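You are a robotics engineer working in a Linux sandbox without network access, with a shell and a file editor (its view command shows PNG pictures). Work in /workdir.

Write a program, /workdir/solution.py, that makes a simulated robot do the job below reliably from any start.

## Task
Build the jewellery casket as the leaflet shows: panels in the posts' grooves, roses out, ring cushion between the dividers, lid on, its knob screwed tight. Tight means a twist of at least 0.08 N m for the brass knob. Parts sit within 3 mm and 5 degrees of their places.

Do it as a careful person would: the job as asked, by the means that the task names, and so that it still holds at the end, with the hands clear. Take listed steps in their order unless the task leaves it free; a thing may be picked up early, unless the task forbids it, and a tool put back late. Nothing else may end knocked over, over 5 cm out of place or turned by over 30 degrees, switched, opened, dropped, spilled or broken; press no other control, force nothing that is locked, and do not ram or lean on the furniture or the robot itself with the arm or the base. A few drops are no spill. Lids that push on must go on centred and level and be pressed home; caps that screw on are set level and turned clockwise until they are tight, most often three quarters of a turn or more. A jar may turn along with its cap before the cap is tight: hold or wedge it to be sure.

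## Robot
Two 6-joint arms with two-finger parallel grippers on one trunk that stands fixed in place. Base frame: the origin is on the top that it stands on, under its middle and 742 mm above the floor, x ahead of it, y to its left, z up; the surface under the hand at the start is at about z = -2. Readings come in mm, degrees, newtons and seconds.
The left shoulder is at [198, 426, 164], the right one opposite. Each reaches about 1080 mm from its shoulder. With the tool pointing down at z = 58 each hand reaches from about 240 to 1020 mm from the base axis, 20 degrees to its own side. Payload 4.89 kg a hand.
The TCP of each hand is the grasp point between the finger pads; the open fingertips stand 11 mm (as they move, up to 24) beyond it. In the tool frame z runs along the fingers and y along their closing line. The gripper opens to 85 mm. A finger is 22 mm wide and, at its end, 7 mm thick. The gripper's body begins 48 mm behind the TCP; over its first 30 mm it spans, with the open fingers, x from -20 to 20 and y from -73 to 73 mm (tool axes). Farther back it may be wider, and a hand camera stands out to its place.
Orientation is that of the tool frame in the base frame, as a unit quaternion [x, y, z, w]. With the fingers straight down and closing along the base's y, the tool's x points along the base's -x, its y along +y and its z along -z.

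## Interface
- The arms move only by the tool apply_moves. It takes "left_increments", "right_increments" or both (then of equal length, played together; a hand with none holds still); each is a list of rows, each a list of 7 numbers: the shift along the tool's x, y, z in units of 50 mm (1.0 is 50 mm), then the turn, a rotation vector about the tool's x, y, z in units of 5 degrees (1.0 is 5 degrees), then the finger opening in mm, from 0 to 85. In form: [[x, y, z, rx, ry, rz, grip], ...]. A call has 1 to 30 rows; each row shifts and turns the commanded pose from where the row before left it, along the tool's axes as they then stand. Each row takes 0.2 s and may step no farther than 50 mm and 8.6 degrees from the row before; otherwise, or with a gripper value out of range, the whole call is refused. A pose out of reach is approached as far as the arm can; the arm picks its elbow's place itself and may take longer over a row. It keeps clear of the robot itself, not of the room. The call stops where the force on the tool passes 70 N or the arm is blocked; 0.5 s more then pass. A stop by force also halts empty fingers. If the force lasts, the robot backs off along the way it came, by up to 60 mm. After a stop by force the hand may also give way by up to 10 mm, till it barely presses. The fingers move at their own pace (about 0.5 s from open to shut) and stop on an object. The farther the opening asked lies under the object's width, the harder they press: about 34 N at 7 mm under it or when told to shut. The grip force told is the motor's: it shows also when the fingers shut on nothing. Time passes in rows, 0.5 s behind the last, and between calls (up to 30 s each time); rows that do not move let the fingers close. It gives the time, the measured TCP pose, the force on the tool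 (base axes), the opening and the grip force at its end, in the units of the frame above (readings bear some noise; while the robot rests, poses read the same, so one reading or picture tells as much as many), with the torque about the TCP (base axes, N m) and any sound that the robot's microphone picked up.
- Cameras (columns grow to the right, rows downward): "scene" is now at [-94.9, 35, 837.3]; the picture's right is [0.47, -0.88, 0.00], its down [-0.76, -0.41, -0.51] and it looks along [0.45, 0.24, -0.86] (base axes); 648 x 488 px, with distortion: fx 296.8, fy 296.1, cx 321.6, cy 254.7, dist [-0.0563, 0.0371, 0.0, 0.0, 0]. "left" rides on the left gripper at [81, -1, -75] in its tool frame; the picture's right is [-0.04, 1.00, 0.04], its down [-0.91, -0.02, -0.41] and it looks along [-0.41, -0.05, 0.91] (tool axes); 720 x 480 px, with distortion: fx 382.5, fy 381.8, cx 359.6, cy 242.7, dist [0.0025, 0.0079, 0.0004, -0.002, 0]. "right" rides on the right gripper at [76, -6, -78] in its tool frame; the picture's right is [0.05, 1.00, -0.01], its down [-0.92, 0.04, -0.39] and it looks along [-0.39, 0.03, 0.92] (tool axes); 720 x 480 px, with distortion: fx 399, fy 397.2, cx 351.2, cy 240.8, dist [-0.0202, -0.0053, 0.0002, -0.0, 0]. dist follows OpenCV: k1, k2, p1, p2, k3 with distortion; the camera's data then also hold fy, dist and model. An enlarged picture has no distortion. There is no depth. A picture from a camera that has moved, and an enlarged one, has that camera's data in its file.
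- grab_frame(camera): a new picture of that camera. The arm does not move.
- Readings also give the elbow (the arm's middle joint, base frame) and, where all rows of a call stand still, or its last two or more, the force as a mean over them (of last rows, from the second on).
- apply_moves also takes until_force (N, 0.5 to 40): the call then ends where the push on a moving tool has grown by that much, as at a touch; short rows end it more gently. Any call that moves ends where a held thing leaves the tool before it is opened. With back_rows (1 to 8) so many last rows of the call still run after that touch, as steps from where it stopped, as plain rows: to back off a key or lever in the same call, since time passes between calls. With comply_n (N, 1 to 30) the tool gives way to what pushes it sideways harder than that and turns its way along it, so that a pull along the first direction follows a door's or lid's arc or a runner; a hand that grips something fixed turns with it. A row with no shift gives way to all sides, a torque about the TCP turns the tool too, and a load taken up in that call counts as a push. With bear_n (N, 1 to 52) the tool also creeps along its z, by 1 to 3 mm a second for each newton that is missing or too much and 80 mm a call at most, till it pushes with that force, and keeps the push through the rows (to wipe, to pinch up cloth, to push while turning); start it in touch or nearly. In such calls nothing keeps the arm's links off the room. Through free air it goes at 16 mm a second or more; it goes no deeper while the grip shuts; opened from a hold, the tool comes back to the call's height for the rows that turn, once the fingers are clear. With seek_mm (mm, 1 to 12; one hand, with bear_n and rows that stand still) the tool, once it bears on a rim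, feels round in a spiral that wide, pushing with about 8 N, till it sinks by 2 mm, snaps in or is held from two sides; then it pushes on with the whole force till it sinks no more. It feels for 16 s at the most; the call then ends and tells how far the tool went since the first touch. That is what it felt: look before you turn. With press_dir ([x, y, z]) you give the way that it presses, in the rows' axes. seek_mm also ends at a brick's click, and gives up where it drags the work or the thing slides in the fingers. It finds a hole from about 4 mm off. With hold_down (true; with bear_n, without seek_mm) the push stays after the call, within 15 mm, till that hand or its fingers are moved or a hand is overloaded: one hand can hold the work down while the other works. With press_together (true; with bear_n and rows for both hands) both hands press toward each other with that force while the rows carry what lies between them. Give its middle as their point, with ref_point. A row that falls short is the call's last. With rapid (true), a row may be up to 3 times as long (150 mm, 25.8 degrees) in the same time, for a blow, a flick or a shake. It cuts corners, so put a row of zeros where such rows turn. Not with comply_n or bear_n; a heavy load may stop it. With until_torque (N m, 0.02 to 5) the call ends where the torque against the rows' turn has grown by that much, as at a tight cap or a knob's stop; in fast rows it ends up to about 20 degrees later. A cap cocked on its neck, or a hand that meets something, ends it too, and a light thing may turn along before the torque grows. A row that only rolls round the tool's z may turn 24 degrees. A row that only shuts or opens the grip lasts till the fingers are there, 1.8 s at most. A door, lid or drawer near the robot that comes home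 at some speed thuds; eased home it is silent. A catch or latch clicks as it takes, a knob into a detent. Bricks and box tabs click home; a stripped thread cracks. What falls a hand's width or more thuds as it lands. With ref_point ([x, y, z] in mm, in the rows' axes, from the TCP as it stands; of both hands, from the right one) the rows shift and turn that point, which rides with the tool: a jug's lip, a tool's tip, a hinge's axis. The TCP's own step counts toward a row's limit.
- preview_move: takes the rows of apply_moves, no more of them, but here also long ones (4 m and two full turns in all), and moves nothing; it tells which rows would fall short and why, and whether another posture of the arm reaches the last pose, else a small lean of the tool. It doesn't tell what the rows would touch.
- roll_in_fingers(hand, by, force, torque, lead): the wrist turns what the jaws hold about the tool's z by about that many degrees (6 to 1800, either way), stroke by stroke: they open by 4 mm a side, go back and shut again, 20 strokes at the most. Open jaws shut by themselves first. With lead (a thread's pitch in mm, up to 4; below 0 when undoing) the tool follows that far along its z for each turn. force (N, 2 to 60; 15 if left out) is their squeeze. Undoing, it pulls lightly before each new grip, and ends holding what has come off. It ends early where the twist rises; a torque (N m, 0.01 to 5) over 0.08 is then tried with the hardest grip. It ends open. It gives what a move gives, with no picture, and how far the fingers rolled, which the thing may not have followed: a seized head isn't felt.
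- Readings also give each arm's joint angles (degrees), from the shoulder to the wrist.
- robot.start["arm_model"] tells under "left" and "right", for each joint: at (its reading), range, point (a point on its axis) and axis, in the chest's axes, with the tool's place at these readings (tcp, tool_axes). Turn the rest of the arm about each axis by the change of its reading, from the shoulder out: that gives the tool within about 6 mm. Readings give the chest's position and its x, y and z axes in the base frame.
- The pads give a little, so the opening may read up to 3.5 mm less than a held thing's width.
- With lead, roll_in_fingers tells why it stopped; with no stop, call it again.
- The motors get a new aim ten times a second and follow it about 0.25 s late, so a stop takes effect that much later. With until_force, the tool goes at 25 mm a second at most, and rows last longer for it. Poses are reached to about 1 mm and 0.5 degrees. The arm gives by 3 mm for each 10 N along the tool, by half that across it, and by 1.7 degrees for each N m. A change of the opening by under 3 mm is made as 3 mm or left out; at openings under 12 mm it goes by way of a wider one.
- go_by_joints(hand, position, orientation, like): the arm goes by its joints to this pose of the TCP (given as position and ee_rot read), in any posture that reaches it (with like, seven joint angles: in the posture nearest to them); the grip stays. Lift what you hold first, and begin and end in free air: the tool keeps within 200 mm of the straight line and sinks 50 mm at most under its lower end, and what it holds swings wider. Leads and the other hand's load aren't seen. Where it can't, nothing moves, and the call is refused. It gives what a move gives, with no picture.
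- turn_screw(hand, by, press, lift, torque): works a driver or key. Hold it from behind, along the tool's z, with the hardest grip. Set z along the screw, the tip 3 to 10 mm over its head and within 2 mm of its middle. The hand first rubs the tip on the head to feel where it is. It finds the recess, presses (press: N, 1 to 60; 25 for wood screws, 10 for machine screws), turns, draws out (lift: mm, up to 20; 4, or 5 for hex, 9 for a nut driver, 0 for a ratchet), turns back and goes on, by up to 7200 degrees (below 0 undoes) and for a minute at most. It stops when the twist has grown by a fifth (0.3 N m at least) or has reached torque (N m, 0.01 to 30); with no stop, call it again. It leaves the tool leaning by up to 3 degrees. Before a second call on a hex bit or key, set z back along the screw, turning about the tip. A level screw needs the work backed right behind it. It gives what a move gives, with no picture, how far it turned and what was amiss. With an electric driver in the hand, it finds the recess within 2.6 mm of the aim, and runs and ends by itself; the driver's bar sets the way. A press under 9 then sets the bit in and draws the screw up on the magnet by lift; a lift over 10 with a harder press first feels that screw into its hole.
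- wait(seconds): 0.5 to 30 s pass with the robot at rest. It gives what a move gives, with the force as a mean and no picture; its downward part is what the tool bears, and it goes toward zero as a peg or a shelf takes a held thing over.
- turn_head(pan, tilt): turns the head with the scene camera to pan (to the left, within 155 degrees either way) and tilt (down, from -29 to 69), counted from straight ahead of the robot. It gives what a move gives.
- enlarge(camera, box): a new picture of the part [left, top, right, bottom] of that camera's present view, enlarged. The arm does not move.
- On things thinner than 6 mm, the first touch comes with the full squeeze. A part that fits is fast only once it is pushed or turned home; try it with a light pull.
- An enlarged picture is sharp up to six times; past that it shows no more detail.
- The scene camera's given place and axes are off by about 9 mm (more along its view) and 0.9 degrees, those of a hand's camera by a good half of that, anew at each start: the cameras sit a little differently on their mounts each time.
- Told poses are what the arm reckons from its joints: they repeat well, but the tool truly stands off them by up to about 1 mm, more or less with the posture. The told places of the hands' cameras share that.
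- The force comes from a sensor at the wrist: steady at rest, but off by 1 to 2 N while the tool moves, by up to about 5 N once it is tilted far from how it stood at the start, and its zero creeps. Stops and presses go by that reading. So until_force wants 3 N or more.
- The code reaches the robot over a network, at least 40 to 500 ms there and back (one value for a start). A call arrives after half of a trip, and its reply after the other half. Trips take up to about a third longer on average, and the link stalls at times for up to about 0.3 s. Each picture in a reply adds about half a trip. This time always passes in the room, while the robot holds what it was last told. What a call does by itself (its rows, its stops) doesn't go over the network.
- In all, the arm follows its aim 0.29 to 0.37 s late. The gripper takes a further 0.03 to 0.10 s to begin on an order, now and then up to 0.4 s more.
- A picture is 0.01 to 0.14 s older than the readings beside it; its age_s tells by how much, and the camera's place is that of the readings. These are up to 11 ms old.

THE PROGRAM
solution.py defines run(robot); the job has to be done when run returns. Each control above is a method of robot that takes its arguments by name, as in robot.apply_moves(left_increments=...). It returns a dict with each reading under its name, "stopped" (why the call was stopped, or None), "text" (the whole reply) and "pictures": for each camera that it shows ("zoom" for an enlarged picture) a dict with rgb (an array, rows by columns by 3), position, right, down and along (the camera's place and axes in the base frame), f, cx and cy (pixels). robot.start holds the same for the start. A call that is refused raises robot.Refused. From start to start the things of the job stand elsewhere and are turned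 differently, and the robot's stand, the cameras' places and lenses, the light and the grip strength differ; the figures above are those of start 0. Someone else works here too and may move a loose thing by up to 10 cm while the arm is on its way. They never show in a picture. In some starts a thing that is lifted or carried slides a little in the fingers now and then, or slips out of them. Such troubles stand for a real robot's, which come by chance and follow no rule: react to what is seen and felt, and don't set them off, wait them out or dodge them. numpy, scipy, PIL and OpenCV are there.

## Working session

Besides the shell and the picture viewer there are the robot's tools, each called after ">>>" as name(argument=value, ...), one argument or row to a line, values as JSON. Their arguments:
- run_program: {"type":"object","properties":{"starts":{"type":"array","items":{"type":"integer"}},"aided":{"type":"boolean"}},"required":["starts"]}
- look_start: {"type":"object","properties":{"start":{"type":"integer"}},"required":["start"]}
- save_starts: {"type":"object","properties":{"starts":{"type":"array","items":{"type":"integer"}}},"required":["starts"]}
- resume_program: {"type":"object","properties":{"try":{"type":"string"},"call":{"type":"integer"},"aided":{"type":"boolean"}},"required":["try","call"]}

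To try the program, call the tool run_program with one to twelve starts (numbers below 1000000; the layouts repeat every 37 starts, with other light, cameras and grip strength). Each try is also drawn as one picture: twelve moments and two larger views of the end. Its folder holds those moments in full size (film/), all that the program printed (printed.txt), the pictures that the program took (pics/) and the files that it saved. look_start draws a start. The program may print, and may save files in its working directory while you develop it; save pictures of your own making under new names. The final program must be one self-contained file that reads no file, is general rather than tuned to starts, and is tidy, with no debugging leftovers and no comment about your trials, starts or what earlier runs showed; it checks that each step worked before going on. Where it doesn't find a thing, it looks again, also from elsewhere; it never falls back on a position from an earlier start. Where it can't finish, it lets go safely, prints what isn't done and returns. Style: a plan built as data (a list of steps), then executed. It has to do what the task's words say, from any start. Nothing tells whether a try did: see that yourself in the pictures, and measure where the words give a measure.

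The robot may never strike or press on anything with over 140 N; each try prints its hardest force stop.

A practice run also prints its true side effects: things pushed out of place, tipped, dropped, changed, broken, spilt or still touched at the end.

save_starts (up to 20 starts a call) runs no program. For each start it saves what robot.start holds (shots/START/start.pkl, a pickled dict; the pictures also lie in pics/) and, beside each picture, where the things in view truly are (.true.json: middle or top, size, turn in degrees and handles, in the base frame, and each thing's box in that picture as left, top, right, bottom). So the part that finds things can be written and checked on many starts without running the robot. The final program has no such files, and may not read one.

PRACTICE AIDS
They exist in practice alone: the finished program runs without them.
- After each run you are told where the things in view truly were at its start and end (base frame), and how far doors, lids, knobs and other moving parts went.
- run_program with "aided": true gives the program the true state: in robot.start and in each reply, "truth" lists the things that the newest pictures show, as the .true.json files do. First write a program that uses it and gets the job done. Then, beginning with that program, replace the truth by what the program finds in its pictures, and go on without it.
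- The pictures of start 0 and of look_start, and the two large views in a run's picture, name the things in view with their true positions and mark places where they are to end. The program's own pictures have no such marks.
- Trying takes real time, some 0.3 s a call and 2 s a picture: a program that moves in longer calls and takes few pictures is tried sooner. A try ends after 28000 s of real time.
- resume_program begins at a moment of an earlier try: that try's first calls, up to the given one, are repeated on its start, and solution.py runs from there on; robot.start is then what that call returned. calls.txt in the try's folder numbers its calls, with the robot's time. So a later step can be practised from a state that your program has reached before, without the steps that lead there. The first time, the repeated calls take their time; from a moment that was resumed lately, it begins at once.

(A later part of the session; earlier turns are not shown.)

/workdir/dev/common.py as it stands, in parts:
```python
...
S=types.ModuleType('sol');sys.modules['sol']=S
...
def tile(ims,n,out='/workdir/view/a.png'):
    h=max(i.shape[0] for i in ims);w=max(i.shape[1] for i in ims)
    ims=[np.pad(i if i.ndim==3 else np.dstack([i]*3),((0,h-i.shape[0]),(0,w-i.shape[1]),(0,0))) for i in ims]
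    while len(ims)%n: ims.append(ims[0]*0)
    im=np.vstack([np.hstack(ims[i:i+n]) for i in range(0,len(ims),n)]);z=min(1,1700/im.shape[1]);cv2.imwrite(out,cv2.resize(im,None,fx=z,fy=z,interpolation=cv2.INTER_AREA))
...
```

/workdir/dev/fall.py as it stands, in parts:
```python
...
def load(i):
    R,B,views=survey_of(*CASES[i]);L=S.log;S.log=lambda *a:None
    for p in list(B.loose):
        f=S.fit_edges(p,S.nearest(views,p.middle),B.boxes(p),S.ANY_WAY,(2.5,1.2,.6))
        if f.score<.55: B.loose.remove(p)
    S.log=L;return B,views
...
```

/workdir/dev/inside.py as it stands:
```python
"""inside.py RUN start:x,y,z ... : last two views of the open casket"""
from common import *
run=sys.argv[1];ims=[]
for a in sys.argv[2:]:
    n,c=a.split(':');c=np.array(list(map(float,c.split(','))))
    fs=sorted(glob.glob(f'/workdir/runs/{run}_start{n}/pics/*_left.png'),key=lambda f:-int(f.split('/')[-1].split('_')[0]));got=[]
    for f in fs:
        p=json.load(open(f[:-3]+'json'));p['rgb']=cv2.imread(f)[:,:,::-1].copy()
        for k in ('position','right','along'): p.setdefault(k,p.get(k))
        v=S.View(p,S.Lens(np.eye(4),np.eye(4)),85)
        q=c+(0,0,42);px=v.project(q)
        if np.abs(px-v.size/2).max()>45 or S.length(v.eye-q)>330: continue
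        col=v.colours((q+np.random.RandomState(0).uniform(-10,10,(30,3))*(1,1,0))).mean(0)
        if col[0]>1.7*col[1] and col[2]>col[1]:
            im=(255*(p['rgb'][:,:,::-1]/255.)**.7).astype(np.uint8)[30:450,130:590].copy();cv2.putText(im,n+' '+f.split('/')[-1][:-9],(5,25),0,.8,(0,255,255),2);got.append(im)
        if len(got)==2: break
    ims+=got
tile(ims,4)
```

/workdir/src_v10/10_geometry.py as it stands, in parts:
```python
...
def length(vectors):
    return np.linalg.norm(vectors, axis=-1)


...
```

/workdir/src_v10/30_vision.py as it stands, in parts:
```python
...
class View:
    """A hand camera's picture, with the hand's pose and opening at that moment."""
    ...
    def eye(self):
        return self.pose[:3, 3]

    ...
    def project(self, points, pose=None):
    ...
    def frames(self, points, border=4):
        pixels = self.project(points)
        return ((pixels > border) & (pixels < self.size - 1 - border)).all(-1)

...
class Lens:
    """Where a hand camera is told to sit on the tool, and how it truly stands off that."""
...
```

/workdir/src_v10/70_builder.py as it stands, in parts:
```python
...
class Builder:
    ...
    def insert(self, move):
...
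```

>>> run_program(
  starts=[244,245,246,247,248,249,250,251,252,253,254,255],
)

```text
start 244: the program ran to its end; ended at 1325 s after 854 calls; force stops 0; side effects: none; picture: runs/033_start244/film.png
truly, at the start (base frame, mm): corner post middle [436.0, 413.0, 32.0], turned -174.0 degrees; corner post middle [364.0, 371.0, 33.0], turned 42.0 degrees; corner post middle [305.0, 354.0, 32.0], turned 96.0 degrees; corner post middle [261.0, 286.0, 32.0], turned -101.0 degrees; long rose panel middle [626.0, 382.0, 26.0], turned 43.0 degrees; long rose panel middle [674.0, 333.0, 26.0], turned 50.0 degrees; short rose panel middle [571.0, 453.0, 26.0], turned 8.0 degrees; short rose panel middle [534.0, 481.0, 26.0], turned -137.0 degrees; divider middle [504.0, 514.0, 19.0], turned -175.0 degrees; divider middle [596.0, 415.0, 19.0], turned -137.0 degrees; ring cushion middle [219.0, 225.0, 17.0], turned -50.0 degrees; casket lid middle [301.0, 49.0, 21.0], turned -46.0 degrees; brass knob middle [165.0, 117.0, 15.0], turned -8.0 degrees; casket leaflet middle [579.0, 48.0, 126.0], turned -136.0 degrees; casket plinth middle [442.0, 250.0, 14.0], turned -137.0 degrees; blue work board middle [415.0, 279.0, 4.0], turned -137.0 degrees
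truly, at the end (base frame, mm): corner post middle [465.0, 342.0, 38.0], turned -137.0 degrees; corner post middle [418.0, 161.0, 38.0], turned 44.0 degrees; corner post middle [350.0, 236.0, 38.0], turned -47.0 degrees; short rose panel middle [384.0, 199.0, 44.0], turned -48.0 degrees; casket lid middle [442.0, 251.0, 73.0], turned 41.0 degrees; brass knob middle [442.0, 251.0, 88.0], turned 107.0 degrees; casket plinth middle [442.0, 251.0, 14.0], turned -137.0 degrees; blue work board middle [415.0, 279.0, 4.0], turned -137.0 degrees; casket leaflet middle [579.0, 48.0, 126.0], turned -136.0 degrees
stand the dividers in the lining: the arm stopped: stopped in row 14 (left hand): the held thing left the tool; the commanded pose is now the measured one
The casket is built.

start 245: the program ran to its end; ended at 1206 s after 790 calls; force stops 0; side effects: none; picture: runs/033_start245/film.png
truly, at the start (base frame, mm): corner post middle [358.0, 444.0, 33.0], turned -33.0 degrees; corner post middle [326.0, 406.0, 33.0], turned -130.0 degrees; corner post middle [294.0, 368.0, 33.0], turned 54.0 degrees; corner post middle [214.0, 320.0, 32.0], turned -36.0 degrees; long rose panel middle [580.0, 422.0, 26.0], turned 42.0 degrees; long rose panel middle [613.0, 418.0, 26.0], turned 50.0 degrees; short rose panel middle [538.0, 497.0, 26.0], turned 47.0 degrees; short rose panel middle [478.0, 532.0, 26.0], turned 79.0 degrees; divider middle [424.0, 570.0, 18.0], turned 61.0 degrees; divider middle [512.0, 504.0, 18.0], turned -130.0 degrees; ring cushion middle [188.0, 242.0, 17.0], turned -171.0 degrees; casket lid middle [292.0, 127.0, 22.0], turned 48.0 degrees; brass knob middle [125.0, 178.0, 15.0], turned -116.0 degrees; casket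 leaflet middle [597.0, 143.0, 126.0], turned -134.0 degrees; casket plinth middle [416.0, 297.0, 14.0], turned -130.0 degrees; yellow shorts middle [173.0, -139.0, 27.0], its own corners (two of the hem, then the upper outer ends) [[133.0, -173.0, -5.0], [226.0, -246.0, -5.0], [307.0, -172.0, -3.0], [210.0, -55.0, -3.0]], the middle of its top edge [244.0, -177.0, -5.0], 18% lying open
truly, at the end (base frame, mm): corner post middle [404.0, 205.0, 38.0], turned 50.0 degrees; corner post middle [327.0, 272.0, 38.0], turned -40.0 degrees; short rose panel middle [365.0, 239.0, 43.0], turned -41.0 degrees; casket lid middle [414.0, 297.0, 72.0], turned 48.0 degrees; brass knob middle [414.0, 297.0, 87.0], turned -160.0 degrees; casket plinth middle [415.0, 297.0, 14.0], turned -130.0 degrees; blue work board middle [386.0, 322.0, 4.0], turned -130.0 degrees; casket leaflet middle [597.0, 143.0, 126.0], turned -134.0 degrees
The casket is built.

start 246: the program ran to its end; ended at 1396 s after 866 calls; force stops 0; side effects: none; picture: runs/033_start246/film.png
truly, at the start (base frame, mm): corner post middle [448.0, 470.0, 30.0], turned -41.0 degrees; corner post middle [349.0, 409.0, 31.0], turned -135.0 degrees; corner post middle [293.0, 388.0, 30.0], turned -136.0 degrees; corner post middle [274.0, 296.0, 30.0], turned 99.0 degrees; long rose panel middle [607.0, 453.0, 24.0], turned 48.0 degrees; long rose panel middle [641.0, 400.0, 24.0], turned 45.0 degrees; short rose panel middle [567.0, 492.0, 24.0], turned 42.0 degrees; short rose panel middle [460.0, 562.0, 24.0], turned -128.0 degrees; divider middle [577.0, 463.0, 17.0], turned -135.0 degrees; divider middle [528.0, 520.0, 17.0], turned -134.0 degrees; ring cushion middle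 [225.0, 222.0, 15.0], turned -171.0 degrees; casket lid middle [295.0, 112.0, 21.0], turned 45.0 degrees; brass knob middle [169.0, 155.0, 13.0], turned 170.0 degrees; casket leaflet middle [574.0, 85.0, 124.0], turned -135.0 degrees; casket plinth middle [431.0, 292.0, 12.0], turned -135.0 degrees; blue work board middle [404.0, 319.0, 2.0], turned -135.0 degrees
truly, at the end (base frame, mm): corner post middle [450.0, 383.0, 36.0], turned -135.0 degrees; corner post middle [412.0, 200.0, 37.0], turned 45.0 degrees; corner post middle [339.0, 274.0, 36.0], turned -44.0 degrees; short rose panel middle [375.0, 237.0, 42.0], turned -46.0 degrees; casket lid middle [430.0, 292.0, 72.0], turned 43.0 degrees; brass knob middle [430.0, 292.0, 86.0], turned -147.0 degrees; casket plinth middle [431.0, 292.0, 12.0], turned -135.0 degrees; blue work board middle [404.0, 319.0, 2.0], turned -135.0 degrees; casket leaflet middle [574.0, 85.0, 124.0], turned -135.0 degrees
start the knob on its stud: the arm stopped: stopped in row 22 (left hand): the held thing left the tool; the commanded pose is now the measured one
The casket is built.

start 247: the program ran to its end; ended at 736 s after 624 calls; force stops 0; side effects: none; picture: runs/033_start247/film.png
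truly, at the start (base frame, mm): corner post middle [463.0, 416.0, 28.0], turned 21.0 degrees; corner post middle [371.0, 372.0, 29.0], turned -138.0 degrees; corner post middle [334.0, 339.0, 29.0], turned 129.0 degrees; corner post middle [290.0, 276.0, 28.0], turned 159.0 degrees; long rose panel middle [627.0, 378.0, 22.0], turned 42.0 degrees; long rose panel middle [656.0, 345.0, 22.0], turned -138.0 degrees; short rose panel middle [568.0, 443.0, 22.0], turned 41.0 degrees; short rose panel middle [524.0, 490.0, 22.0], turned 52.0 degrees; divider middle [553.0, 468.0, 15.0], turned 42.0 degrees; divider middle [598.0, 410.0, 15.0], turned 9.0 degrees; ring cushion middle [221.0, 222.0, 13.0], turned 39.0 degrees; casket lid middle [304.0, 91.0, 19.0], turned -60.0 degrees; brass knob middle [176.0, 144.0, 11.0], turned -154.0 degrees; casket leaflet middle [621.0, 103.0, 123.0], turned -139.0 degrees; casket plinth middle [445.0, 252.0, 10.0], turned -138.0 degrees; blue work board middle [419.0, 280.0, 1.0], turned -138.0 degrees
truly, at the end (base frame, mm): corner post middle [405.0, 374.0, 12.0], turned 45.0 degrees; corner post middle [468.0, 340.0, 34.0], turned -138.0 degrees; corner post middle [421.0, 164.0, 34.0], turned 41.0 degrees; corner post middle [534.0, 266.0, 34.0], turned 132.0 degrees; long rose panel middle [627.0, 378.0, 22.0], turned 42.0 degrees; long rose panel middle [656.0, 345.0, 22.0], turned -138.0 degrees; short rose panel middle [568.0, 443.0, 22.0], turned 41.0 degrees; short rose panel middle [524.0, 490.0, 22.0], turned 52.0 degrees; divider middle [553.0, 468.0, 15.0], turned 42.0 degrees; divider middle [598.0, 410.0, 15.0], turned 9.0 degrees; ring cushion middle [221.0, 222.0, 13.0], turned 39.0 degrees; casket lid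 middle [304.0, 91.0, 19.0], turned -60.0 degrees; brass knob middle [176.0, 144.0, 11.0], turned -154.0 degrees; casket plinth middle [445.0, 252.0, 10.0], turned -138.0 degrees; blue work board middle [419.0, 281.0, 1.0], turned -138.0 degrees; casket leaflet middle [621.0, 103.0, 123.0], turned -139.0 degrees
stand the posts in the plinth: the arm stopped: stopped in row 13 (left hand): the held thing left the tool; the commanded pose is now the measured one
stand the posts in the plinth: no post stands ready
stand the posts in the plinth: no post stands ready
stand the posts in the plinth: no post stands ready
stand the posts in the plinth: no post stands ready
stand the posts in the plinth: no post stands ready
stand the posts in the plinth: no post stands ready
stand the posts in the plinth: no post stands ready
Not done: stand the posts in the plinth; slide the long panels into the grooves, roses out; slide the short panels into the grooves, roses out; stand the dividers in the lining; lay the ring cushion between the dividers; put the lid on; start the knob on its stud; screw the knob tight

start 248: the program ran to its end; ended at 1510 s after 1007 calls; force stops 0; side effects: none; picture: runs/033_start248/film.png
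truly, at the start (base frame, mm): corner post middle [457.0, 408.0, 35.0], turned 47.0 degrees; corner post middle [403.0, 351.0, 35.0], turned -162.0 degrees; corner post middle [355.0, 337.0, 32.0], turned -40.0 degrees; corner post middle [310.0, 298.0, 36.0], turned 34.0 degrees; long rose panel middle [642.0, 360.0, 30.0], turned 42.0 degrees; long rose panel middle [659.0, 346.0, 30.0], turned 43.0 degrees; short rose panel middle [570.0, 439.0, 30.0], turned 43.0 degrees; short rose panel middle [530.0, 489.0, 30.0], turned 48.0 degrees; divider middle [581.0, 415.0, 22.0], turned 47.0 degrees; divider middle [497.0, 506.0, 22.0], turned 45.0 degrees; ring cushion middle [238.0, 220.0, 21.0], turned 93.0 degrees; casket lid middle [324.0, 72.0, 26.0], turned 44.0 degrees; brass knob middle [190.0, 143.0, 19.0], turned -8.0 degrees; casket leaflet middle [606.0, 71.0, 131.0], turned -140.0 degrees; casket plinth middle [455.0, 250.0, 18.0], turned -137.0 degrees; earring box middle [625.0, 880.0, 7.0], turned -122.0 degrees
truly, at the end (base frame, mm): corner post middle [434.0, 161.0, 41.0], turned 44.0 degrees; corner post middle [367.0, 234.0, 41.0], turned -47.0 degrees; short rose panel middle [400.0, 198.0, 46.0], turned -47.0 degrees; casket lid middle [453.0, 248.0, 75.0], turned 41.0 degrees; brass knob middle [453.0, 248.0, 89.0], turned -146.0 degrees; casket plinth middle [455.0, 249.0, 18.0], turned -137.0 degrees; blue work board middle [430.0, 276.0, 8.0], turned -137.0 degrees; casket leaflet middle [606.0, 71.0, 131.0], turned -140.0 degrees
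put the lid on: the arm stopped: stopped in row 9 (left hand): the held thing left the tool; the commanded pose is now the measured one
put the lid on: the arm stopped: stopped in row 5 (left hand): the held thing left the tool; the commanded pose is now the measured one
The casket is built.

start 249: the program ran to its end; ended at 1243 s after 777 calls; force stops 0; side effects: none; picture: runs/033_start249/film.png
truly, at the start (base frame, mm): corner post middle [379.0, 418.0, 32.0], turned 140.0 degrees; corner post middle [344.0, 383.0, 32.0], turned 45.0 degrees; corner post middle [309.0, 348.0, 32.0], turned 133.0 degrees; corner post middle [233.0, 309.0, 31.0], turned -83.0 degrees; long rose panel middle [597.0, 405.0, 25.0], turned 45.0 degrees; long rose panel middle [623.0, 392.0, 25.0], turned 38.0 degrees; short rose panel middle [453.0, 522.0, 25.0], turned -167.0 degrees; short rose panel middle [575.0, 416.0, 25.0], turned 38.0 degrees; divider middle [541.0, 448.0, 18.0], turned -141.0 degrees; divider middle [504.0, 497.0, 18.0], turned 45.0 degrees; ring cushion middle [180.0, 223.0, 16.0], turned -148.0 degrees; casket lid middle [278.0, 115.0, 22.0], turned 44.0 degrees; brass knob middle [140.0, 150.0, 14.0], turned -26.0 degrees; casket leaflet middle [617.0, 122.0, 126.0], turned -133.0 degrees; casket plinth middle [424.0, 269.0, 13.0], turned -135.0 degrees; blue work board middle [397.0, 295.0, 4.0], turned -135.0 degrees
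truly, at the end (base frame, mm): corner post middle [407.0, 180.0, 37.0], turned 46.0 degrees; corner post middle [337.0, 250.0, 37.0], turned -43.0 degrees; short rose panel middle [371.0, 215.0, 42.0], turned -46.0 degrees; casket lid middle [427.0, 269.0, 71.0], turned 43.0 degrees; brass knob middle [426.0, 269.0, 86.0], turned -132.0 degrees; casket plinth middle [425.0, 269.0, 13.0], turned -135.0 degrees; blue work board middle [397.0, 295.0, 4.0], turned -135.0 degrees; casket leaflet middle [617.0, 122.0, 126.0], turned -133.0 degrees
The casket is built.

start 250: the program ran to its end; ended at 1459 s after 857 calls; force stops 0; side effects: none; picture: runs/033_start250/film.png
truly, at the start (base frame, mm): corner post middle [359.0, 407.0, 30.0], turned -17.0 degrees; corner post middle [363.0, 346.0, 9.0], turned -97.0 degrees; corner post middle [296.0, 325.0, 30.0], turned -133.0 degrees; corner post middle [251.0, 270.0, 31.0], turned -32.0 degrees; long rose panel middle [573.0, 372.0, 24.0], turned 48.0 degrees; long rose panel middle [602.0, 343.0, 24.0], turned 51.0 degrees; short rose panel middle [494.0, 435.0, 24.0], turned 49.0 degrees; short rose panel middle [406.0, 499.0, 24.0], turned -123.0 degrees; divider middle [462.0, 463.0, 17.0], turned -167.0 degrees; divider middle [527.0, 407.0, 17.0], turned 14.0 degrees; ring cushion middle [203.0, 159.0, 15.0], turned -179.0 degrees; casket lid middle [281.0, 58.0, 21.0], turned 49.0 degrees; brass knob middle [109.0, 116.0, 13.0], turned 158.0 degrees; casket leaflet middle [572.0, 70.0, 125.0], turned -129.0 degrees; blue work board middle [371.0, 261.0, 3.0], turned -131.0 degrees; casket plinth middle [399.0, 237.0, 12.0], turned -131.0 degrees
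truly, at the end (base frame, mm): corner post middle [314.0, 213.0, 35.0], turned -40.0 degrees; corner post middle [386.0, 149.0, 35.0], turned 50.0 degrees; short rose panel middle [349.0, 182.0, 41.0], turned -42.0 degrees; casket lid middle [398.0, 237.0, 69.0], turned 47.0 degrees; brass knob middle [398.0, 237.0, 83.0], turned -114.0 degrees; casket plinth middle [398.0, 237.0, 12.0], turned -131.0 degrees; blue work board middle [371.0, 261.0, 3.0], turned -131.0 degrees; casket leaflet middle [572.0, 70.0, 125.0], turned -129.0 degrees
The casket is built.

start 251: the program ran to its end; ended at 1577 s after 1289 calls; force stops 0; side effects: none; picture: runs/033_start251/film.png
truly, at the start (base frame, mm): corner post middle [363.0, 461.0, 31.0], turned 60.0 degrees; corner post middle [309.0, 390.0, 32.0], turned 50.0 degrees; corner post middle [277.0, 352.0, 32.0], turned -130.0 degrees; corner post middle [246.0, 314.0, 32.0], turned -130.0 degrees; long rose panel middle [545.0, 443.0, 25.0], turned 47.0 degrees; long rose panel middle [583.0, 393.0, 25.0], turned 51.0 degrees; short rose panel middle [417.0, 560.0, 25.0], turned -135.0 degrees; short rose panel middle [511.0, 469.0, 25.0], turned 56.0 degrees; divider middle [492.0, 490.0, 17.0], turned -130.0 degrees; divider middle [459.0, 518.0, 17.0], turned -157.0 degrees; ring cushion middle [192.0, 179.0, 15.0], turned -39.0 degrees; casket lid middle [272.0, 115.0, 21.0], turned 49.0 degrees; brass knob middle [139.0, 124.0, 14.0], turned -7.0 degrees; casket leaflet middle [513.0, 33.0, 125.0], turned -130.0 degrees; blue work board middle [370.0, 307.0, 3.0], turned -130.0 degrees; casket plinth middle [399.0, 283.0, 13.0], turned -130.0 degrees
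truly, at the end (base frame, mm): corner post middle [391.0, 193.0, 36.0], turned 50.0 degrees; corner post middle [412.0, 374.0, 36.0], turned -128.0 degrees; corner post middle [314.0, 257.0, 36.0], turned -39.0 degrees; short rose panel middle [353.0, 225.0, 42.0], turned -40.0 degrees; casket lid middle [402.0, 285.0, 71.0], turned 49.0 degrees; brass knob middle [402.0, 285.0, 85.0], turned -113.0 degrees; casket plinth middle [401.0, 284.0, 13.0], turned -130.0 degrees; blue work board middle [370.0, 307.0, 3.0], turned -130.0 degrees; casket leaflet middle [513.0, 33.0, 125.0], turned -130.0 degrees
stand the posts in the plinth: the post jams on its way down
stand the dividers in the lining: the arm stopped: stopped in row 7 (left hand): the held thing left the tool; the commanded pose is now the measured one
The casket is built.

start 252: the program ran to its end; ended at 1215 s after 783 calls; force stops 0; side effects: none; picture: runs/033_start252/film.png
truly, at the start (base frame, mm): corner post middle [439.0, 461.0, 31.0], turned 57.0 degrees; corner post middle [350.0, 412.0, 32.0], turned 130.0 degrees; corner post middle [316.0, 373.0, 32.0], turned -131.0 degrees; corner post middle [283.0, 334.0, 32.0], turned -50.0 degrees; long rose panel middle [596.0, 457.0, 25.0], turned 53.0 degrees; long rose panel middle [635.0, 436.0, 25.0], turned 44.0 degrees; short rose panel middle [528.0, 512.0, 25.0], turned 13.0 degrees; short rose panel middle [482.0, 542.0, 25.0], turned -157.0 degrees; divider middle [463.0, 578.0, 17.0], turned 49.0 degrees; divider middle [576.0, 481.0, 17.0], turned 49.0 degrees; ring cushion middle [237.0, 227.0, 15.0], turned 126.0 degrees; casket lid middle [315.0, 108.0, 21.0], turned 49.0 degrees; brass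 knob middle [200.0, 146.0, 13.0], turned -138.0 degrees; casket leaflet middle [606.0, 134.0, 124.0], turned -133.0 degrees; blue work board middle [411.0, 325.0, 2.0], turned -131.0 degrees; casket plinth middle [441.0, 299.0, 12.0], turned -131.0 degrees
truly, at the end (base frame, mm): corner post middle [428.0, 205.0, 37.0], turned 49.0 degrees; corner post middle [351.0, 273.0, 37.0], turned -41.0 degrees; corner post middle [454.0, 392.0, 37.0], turned -131.0 degrees; long rose panel middle [403.0, 333.0, 42.0], turned -131.0 degrees; short rose panel middle [390.0, 239.0, 42.0], turned -42.0 degrees; casket lid middle [442.0, 299.0, 72.0], turned 49.0 degrees; brass knob middle [442.0, 299.0, 87.0], turned -75.0 degrees; casket plinth middle [441.0, 299.0, 12.0], turned -131.0 degrees; blue work board middle [411.0, 325.0, 2.0], turned -131.0 degrees; casket leaflet middle [606.0, 134.0, 124.0], turned -133.0 degrees
The casket is built.

start 253: the program ran to its end; ended at 1489 s after 1005 calls; force stops 0; side effects: none; picture: runs/033_start253/film.png
truly, at the start (base frame, mm): corner post middle [376.0, 470.0, 30.0], turned 43.0 degrees; corner post middle [329.0, 405.0, 31.0], turned -51.0 degrees; corner post middle [295.0, 367.0, 31.0], turned 147.0 degrees; corner post middle [261.0, 330.0, 31.0], turned 57.0 degrees; long rose panel middle [597.0, 422.0, 24.0], turned 47.0 degrees; long rose panel middle [623.0, 410.0, 24.0], turned 48.0 degrees; short rose panel middle [522.0, 500.0, 24.0], turned 47.0 degrees; short rose panel middle [556.0, 470.0, 24.0], turned -164.0 degrees; divider middle [455.0, 561.0, 16.0], turned 48.0 degrees; divider middle [479.0, 526.0, 16.0], turned 60.0 degrees; ring cushion middle [208.0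, 208.0, 14.0], turned 30.0 degrees; casket lid middle [294.0, 100.0, 20.0], turned 50.0 degrees; brass knob middle [137.0, 160.0, 12.0], turned 177.0 degrees; casket leaflet middle [573.0, 92.0, 123.0], turned -132.0 degrees; casket plinth middle [418.0, 292.0, 11.0], turned -132.0 degrees; blue work board middle [389.0, 318.0, 1.0], turned -132.0 degrees
truly, at the end (base frame, mm): corner post middle [327.0, 267.0, 36.0], turned -41.0 degrees; corner post middle [403.0, 199.0, 36.0], turned 49.0 degrees; short rose panel middle [364.0, 234.0, 41.0], turned -42.0 degrees; casket lid middle [416.0, 291.0, 71.0], turned 47.0 degrees; brass knob middle [416.0, 291.0, 86.0], turned 111.0 degrees; casket plinth middle [417.0, 292.0, 11.0], turned -132.0 degrees; blue work board middle [388.0, 318.0, 1.0], turned -132.0 degrees; casket leaflet middle [573.0, 92.0, 123.0], turned -132.0 degrees
stand the dividers in the lining: the divider was wedged and has to be gripped anew
The casket is built.

start 254: the program ran to its end; ended at 1426 s after 874 calls; force stops 0; side effects: none; picture: runs/033_start254/film.png
truly, at the start (base frame, mm): corner post middle [340.0, 442.0, 33.0], turned 48.0 degrees; corner post middle [306.0, 404.0, 33.0], turned 147.0 degrees; corner post middle [272.0, 367.0, 33.0], turned -123.0 degrees; corner post middle [197.0, 288.0, 32.0], turned -163.0 degrees; long rose panel middle [564.0, 438.0, 26.0], turned 48.0 degrees; long rose panel middle [598.0, 408.0, 26.0], turned 48.0 degrees; short rose panel middle [498.0, 498.0, 26.0], turned -101.0 degrees; short rose panel middle [544.0, 456.0, 26.0], turned 41.0 degrees; divider middle [411.0, 569.0, 19.0], turned 46.0 degrees; divider middle [463.0, 512.0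, 19.0], turned 80.0 degrees; ring cushion middle [190.0, 214.0, 17.0], turned -142.0 degrees; casket lid middle [282.0, 90.0, 23.0], turned -138.0 degrees; brass knob middle [133.0, 141.0, 15.0], turned 0.0 degrees; casket leaflet middle [566.0, 130.0, 126.0], turned -134.0 degrees; casket plinth middle [393.0, 291.0, 14.0], turned -132.0 degrees; blue work board middle [365.0, 317.0, 4.0], turned -132.0 degrees
truly, at the end (base frame, mm): corner post middle [379.0, 199.0, 38.0], turned 48.0 degrees; corner post middle [409.0, 383.0, 38.0], turned -133.0 degrees; corner post middle [304.0, 268.0, 38.0], turned -42.0 degrees; long rose panel middle [356.0, 326.0, 44.0], turned -133.0 degrees; short rose panel middle [341.0, 234.0, 44.0], turned -43.0 degrees; casket lid middle [394.0, 291.0, 73.0], turned -134.0 degrees; brass knob middle [394.0, 291.0, 88.0], turned 92.0 degrees; casket plinth middle [394.0, 291.0, 14.0], turned -132.0 degrees; blue work board middle [365.0, 317.0, 4.0], turned -132.0 degrees; casket leaflet middle [566.0, 130.0, 126.0], turned -134.0 degrees
The casket is built.

start 255: the program ran to its end; ended at 1563 s after 789 calls; force stops 0; side effects: none; picture: runs/033_start255/film.png
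truly, at the start (base frame, mm): corner post middle [457.0, 540.0, 31.0], turned -67.0 degrees; corner post middle [380.0, 441.0, 32.0], turned 46.0 degrees; corner post middle [345.0, 404.0, 32.0], turned -134.0 degrees; corner post middle [310.0, 368.0, 32.0], turned 50.0 degrees; long rose panel middle [640.0, 466.0, 25.0], turned 46.0 degrees; long rose panel middle [655.0, 443.0, 25.0], turned 39.0 degrees; short rose panel middle [576.0, 528.0, 25.0], turned 46.0 degrees; short rose panel middle [608.0, 497.0, 25.0], turned 75.0 degrees; divider middle [511.0, 590.0, 17.0], turned 46.0 degrees; divider middle [540.0, 553.0, 17.0], turned 81.0 degrees; ring cushion middle [252.0, 260.0, 15.0], turned 68.0 degrees; casket lid middle [326.0, 150.0, 21.0], turned 47.0 degrees; brass knob middle [197.0, 179.0, 14.0], turned 42.0 degrees; casket leaflet middle [620.0, 152.0, 125.0], turned -134.0 degrees; blue work board middle [436.0, 351.0, 3.0], turned -134.0 degrees; casket plinth middle [464.0, 324.0, 13.0], turned -134.0 degrees
truly, at the end (base frame, mm): corner post middle [374.0, 304.0, 37.0], turned -44.0 degrees; corner post middle [447.0, 232.0, 37.0], turned 45.0 degrees; short rose panel middle [410.0, 268.0, 43.0], turned -44.0 degrees; casket lid middle [465.0, 324.0, 72.0], turned 44.0 degrees; brass knob middle [465.0, 324.0, 87.0], turned -68.0 degrees; casket plinth middle [465.0, 324.0, 13.0], turned -134.0 degrees; blue work board middle [436.0, 351.0, 3.0], turned -134.0 degrees; casket leaflet middle [620.0, 152.0, 125.0], turned -134.0 degrees
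The casket is built.
```

```bash
cd /workdir && cp solution.py solution_033_final.py.txt && python dev/inside.py 033 244:442,251,14 245:415,297,14 246:431,292,12 248:455,249,18 249:425,269,13 250:398,237,12 && cp view/a.png view/b.png && python dev/inside.py 033 251:401,284,13 252:441,299,12 253:417,292,11 254:394,291,14 255:465,324,13; ls runs/033_start247/pics | grep png | tail -20; tail -3 runs/033_start247/calls.txt | cut -c1-200
```

```text
608_left.png
611_left.png
615_left.png
618_left.png
621_left.png
626_left.png
629_left.png
632_left.png
635_left.png
638_left.png
642_left.png
645_left.png
648_left.png
651_left.png
654_left.png
657_left.png
660_left.png
663_left.png
666_left.png
669_left.png
622 721.0 s grab_frame
623 732.7 s preview_move
624 736.2 s apply_moves
```

View /workdir/view/b.png

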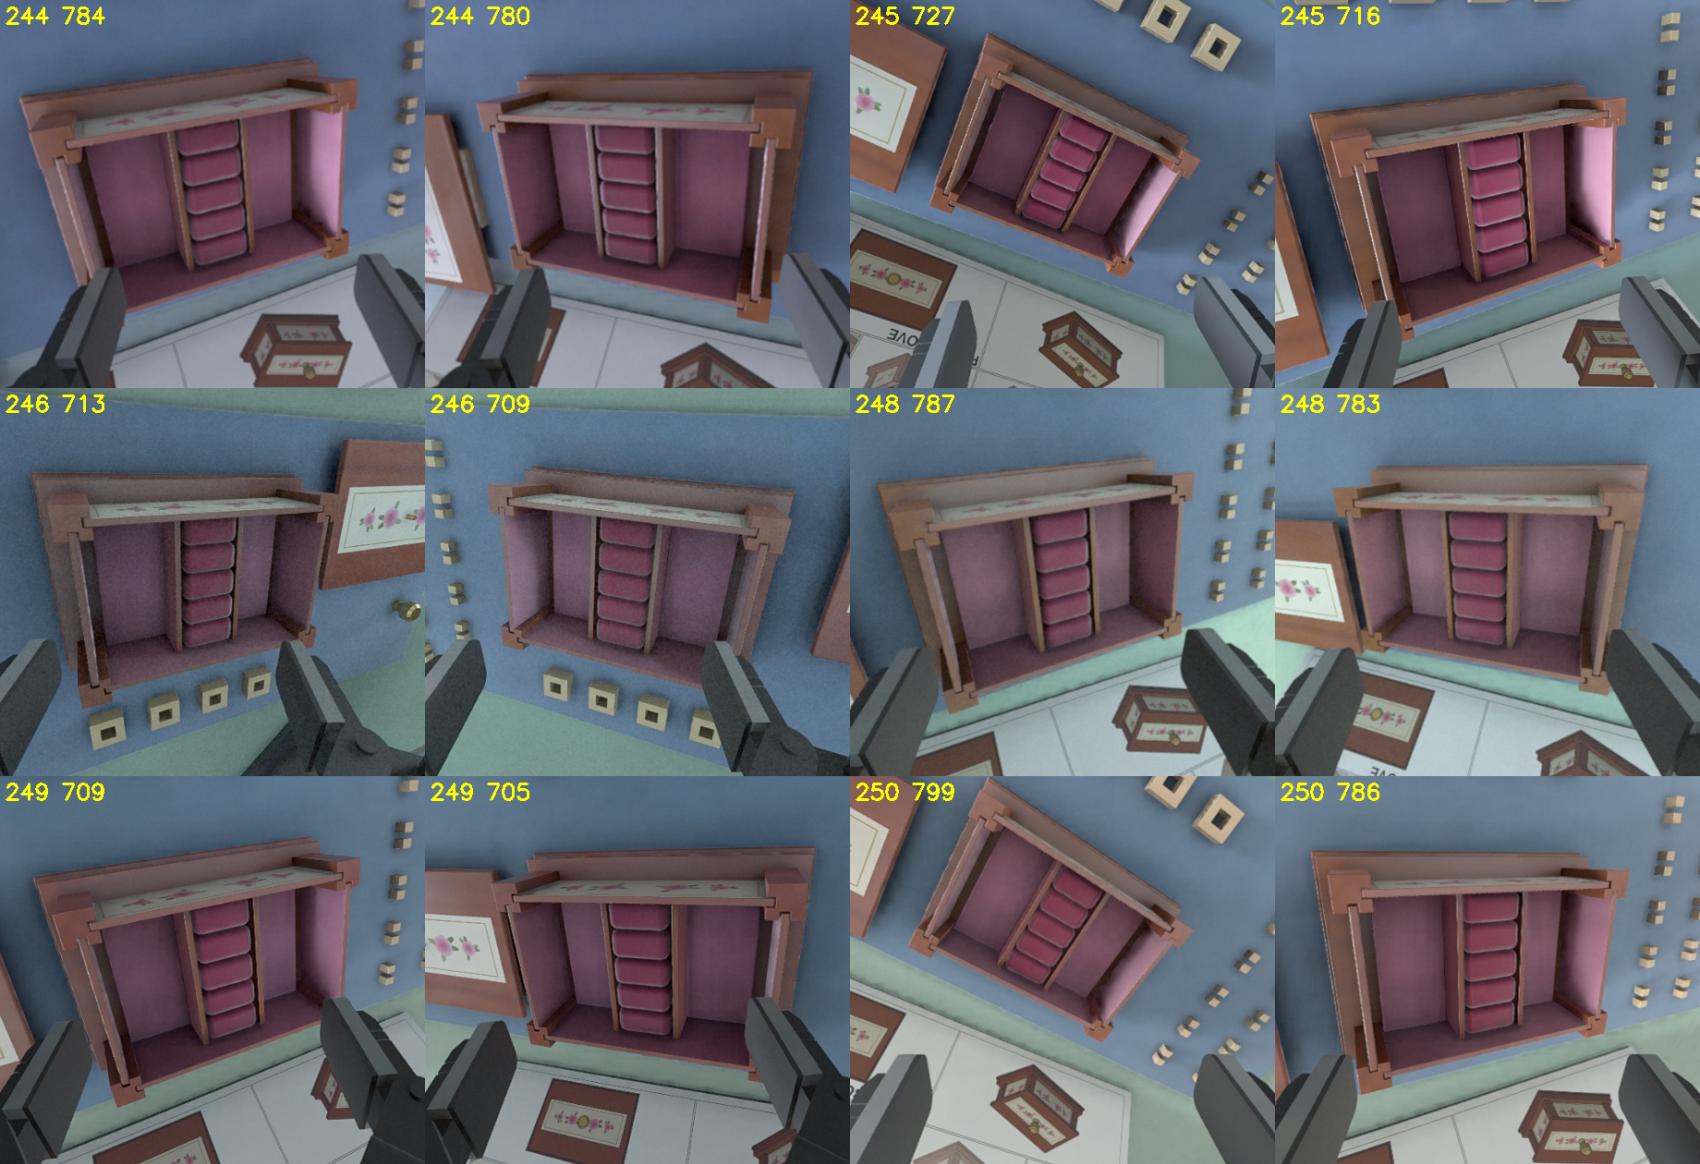

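View /workdir/view/a.png

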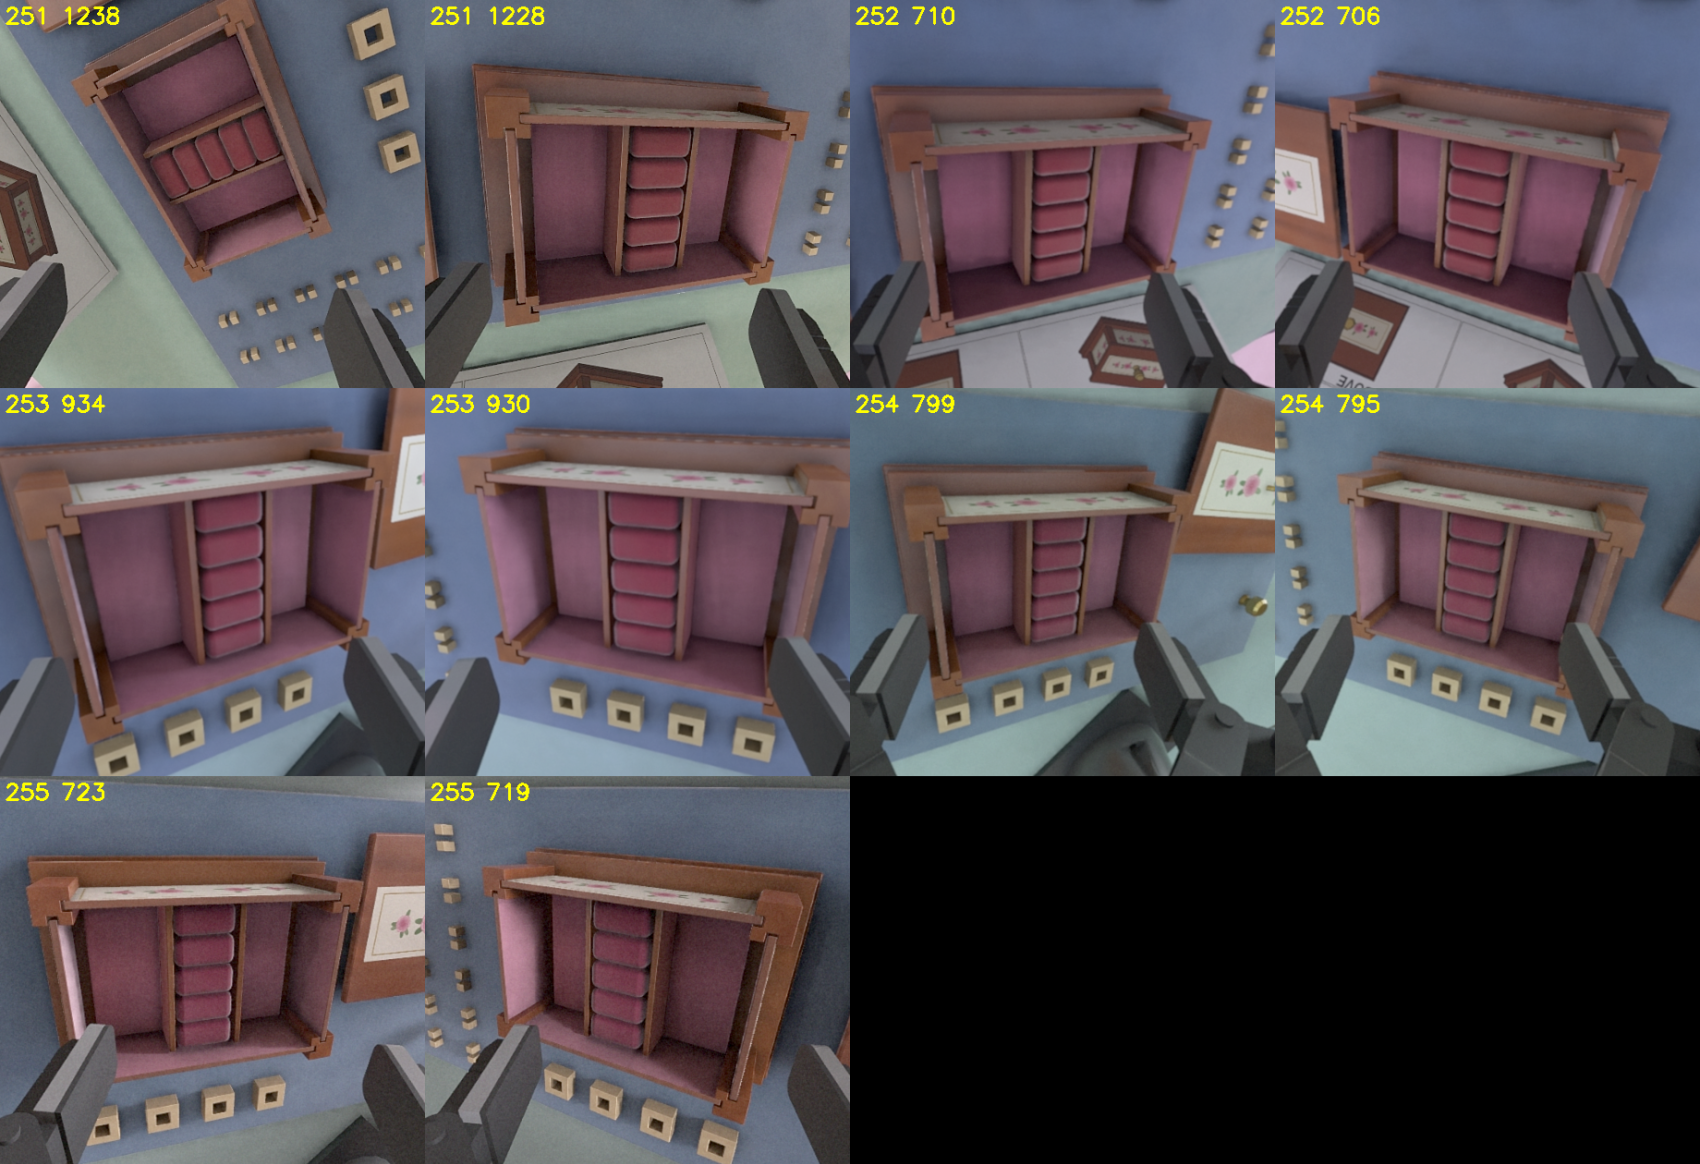

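View /workdir/runs/033_start247/film.png

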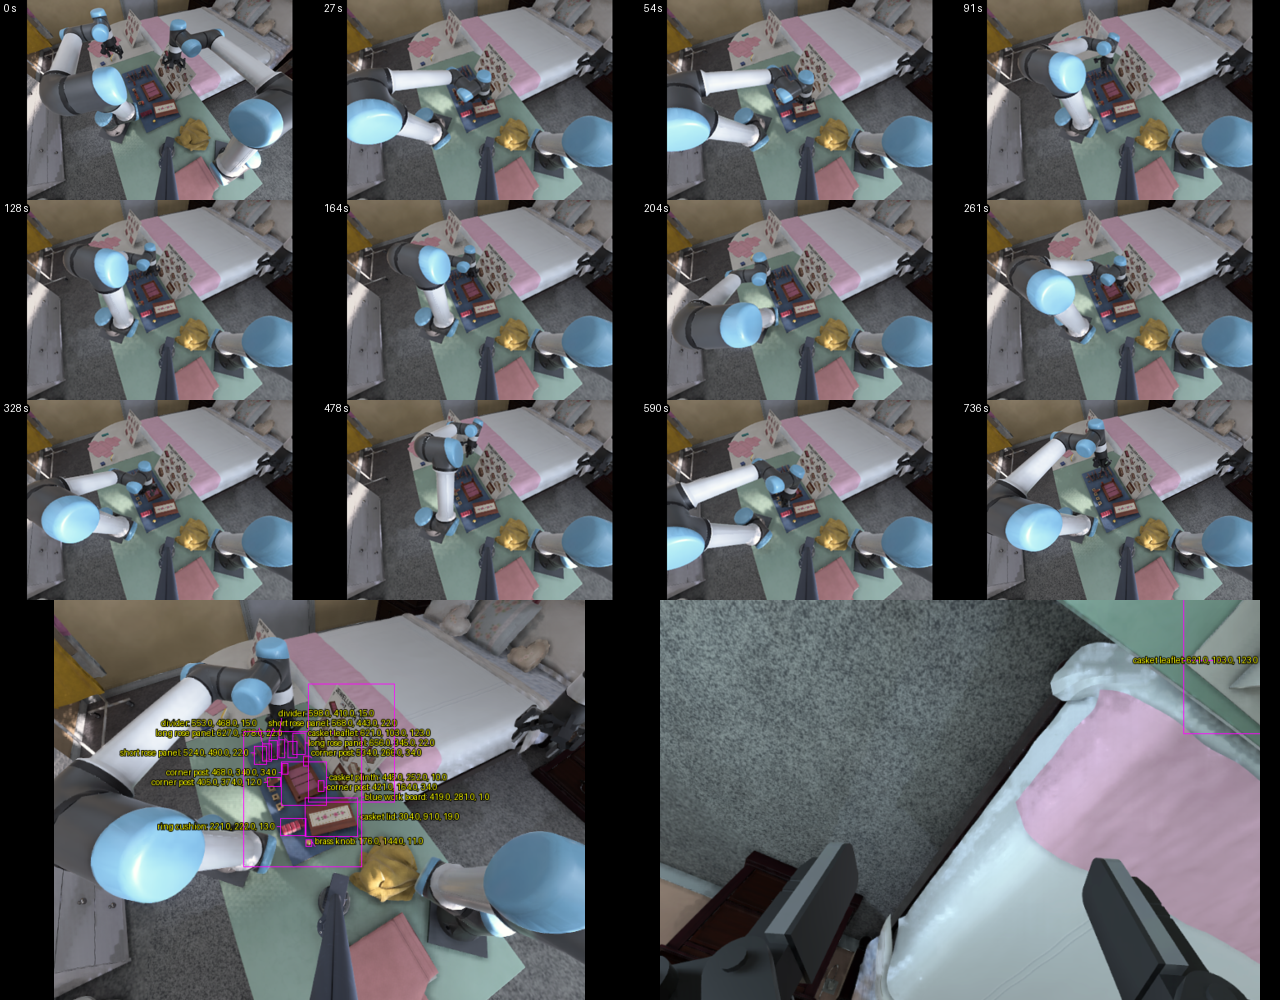

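```bash
cd /workdir && cat > /tmp/q.py <<'E'
import sys; sys.path.insert(0,'/workdir/dev')
from common import *
ims=[]
q=np.array([405,374,12.])
fs=sorted(glob.glob('/workdir/runs/033_start247/pics/*_left.png'),key=lambda f:-int(f.split('/')[-1].split('_')[0]))[:15]
for f in fs:
    p=json.load(open(f[:-3]+'json'));p['rgb']=cv2.imread(f)[:,:,::-1].copy()
    v=S.View(p,S.Lens(np.eye(4),np.eye(4)),0)
    px=v.project(q)
    if v.frames(q[None],60)[0] and S.length(v.eye-q)<340:
        im=(255*(p['rgb'][:,:,::-1]/255.)**.7).astype(np.uint8)
        ims.append(cv2.warpAffine(im,np.array([[2.5,0,280-2.5*px[0]],[0,2.5,280-2.5*px[1]]]),(560,560),flags=cv2.INTER_CUBIC))
tile(ims[:6],3)
E
python /tmp/q.py; cat dev/hooks.py; ls dev
```

```text
# ---- dev hooks
import pickle as _pk, base64 as _b64, zlib as _zl, traceback as _tb, sys as _sys
np.set_printoptions(suppress=True, precision=2, linewidth=200)
_D = dict(n=0, t=0.0, f=None, rec=None, fits=None, quiet=False)
def log(*a):
    if _D['f'] is None: _D['f'] = open('log.txt', 'w')
    print('[%d %.0f]' % (_D['n'], _D['t']), *[round(float(x), 3) if isinstance(x, float) else x for x in a], file=_D['f'], flush=True)
def P(T): return '(%.1f %.1f %.1f yaw %.1f tilt %.1f)' % (*T[:3, 3], heading(T[:3, 0]), angle_between(T[:3, 2], Z))
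def ROUND(T):
    R = np.eye(4); R[:3, :3] = np.round(T[:3, :3]); return R if abs(np.linalg.det(R) - 1) < .01 else np.eye(4)
def _dump(name, x):
    if _D.get(name) is None: _D[name] = open(name + '.pkl', 'wb')
    _pk.dump(x, _D[name]); _D[name].flush()
def _slim(r):
    r = dict(r); r['pictures'] = {c: {k: v for k, v in p.items() if k != 'rgb'} for c, p in r.get('pictures', {}).items()}; return r
class Recorder:
    def __init__(s, robot):
        s._r = robot; s.start = robot.start; s.Refused = robot.Refused; _dump('rec', (0, 'start', {}, _slim(robot.start)))
    def __getattr__(s, name):
        def call(**kw):
            _D['n'] += 1
            try: r = getattr(s._r, name)(**kw)
            except s.Refused as e:
                _dump('rec', (_D['n'], name, kw, str(e))); raise
            _D['t'] = r.get('time', _D['t'])
            for c, p in r.get('pictures', {}).items(): p['id'] = (_D['n'], c)
            _dump('rec', (_D['n'], name, kw, _slim(r)))
            if r.get('stopped') and 'asked' not in r['stopped']: log('STOPPED', r['stopped'])
            for l in r.get('text', '').splitlines():
                if any(w in l.lower() for w in ('sound', 'heard', 'micro')): log('SOUND', l)
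            return r
        return call
_vi = View.__init__
def _view_init(s, picture, lens, opening): _vi(s, picture, lens, opening); s.id = picture.get('id')
View.__init__ = _view_init
_fe = fit_edges
def fit_edges(part, views, others, slack, *a, **k):
    f = _fe(part, views, others, slack, *a, **k)
    fr = _sys._getframe(1); tag = fr.f_back.f_code.co_name + '.' + fr.f_code.co_name
    if len(views) < 8:
        _dump('fits', dict(n=_D['n'], tag=tag, kind=part.kind, scale=part.shape.scale, pose=part.pose, views=[(v.id, v.opening) for v in views], mount=views[0].lens.mount, corr=views[0].lens.correction,
                       others=np.array([np.r_[b.pose.ravel(), b.half] for b in others], np.float32), slack=slack, a=a, k=k, out=f.pose, score=f.score, worst=f.worst))
    return f
_RESUME = None
class _Stop(BaseException): pass
def skipped(b, number, name):
    if _RESUME and number < 4 and not b.troubles:
        st = _pk.loads(_zl.decompress(_b64.b64decode(_RESUME)))
        b.left.lens.mount, b.left.lens.correction, b.left.aim, b.left.asked = st['arm']
        if apart(b.left.aim, b.left.pose)[0] > 3: b.left.aim, b.left.asked = b.left.pose, min(85, b.left.opening)
        b.bench = Bench(st['board'], st['scale']); b.bench.plinth.pose = st['plinth']
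        b.bench.loose = [b.bench.part(k, p) for k, p in st['loose']]
        for seat, p in zip(b.bench.seats, st['seats']): seat.part = None if p is None else b.bench.part(seat.kind, p)
        return number < 3 or not st.get('views')
    if not b.troubles or number in (3, 12): log('==== PLAN', number, name)
def checkpoint(b, kind, views=()):
    B = b.bench; number = _D['step'] = _D.get('step', 0) + 1
    log('==== STEP', number, kind)
    _dump('state', dict(number=number, n=_D['n'], arm=(b.left.lens.mount, b.left.lens.correction, b.left.aim, b.left.asked), scale=B.scale, plinth=B.plinth.pose, board=B.board,
          loose=[(p.kind, p.pose) for p in B.loose], seats=[s.part and s.part.pose for s in B.seats], views=[(v.id, v.opening) for v in views]))
    if number >= _STOP: raise _Stop
_run = run
def run(robot):
    if 'left_position' not in robot.start: robot.start.update(robot.wait(seconds=0.5))
    if 'right' not in robot.start.get('pictures', {}) or 'arm_model' not in robot.start:
        for c in ('left', 'right'): robot.start.setdefault('pictures', {}).update(robot.grab_frame(camera=c)['pictures'])
        robot.start.setdefault('arm_model', {'left': {'point': [[60, 420, 0]]}, 'right': {'point': [[60, -420, 0]]}})
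    try: _run(robot)
    except _Stop: pass
_STOP = 70
cal2.py
cal3.py
cal4.py
common.py
cred.py
dims.py
ends.py
faces.py
fall.py
fit_board.py
hooks.py
inside.py
inside2.py
metro.py
metro2.py
metro3.py
metro4.py
pecks.py
rose1.py
rose2.py
show.py
t.py
t1.py
t2.sh
t3.py
t4.py
t5.py
t6.py
t7.py
t8.py
t_board.py
t_find.py
t_hold.py
t_joint.py
t_pl.py
t_plan.py
tones.py
x_drop.py
x_fool.py
x_grip.py
x_hop.py
x_miss.py
x_wedge.py
```

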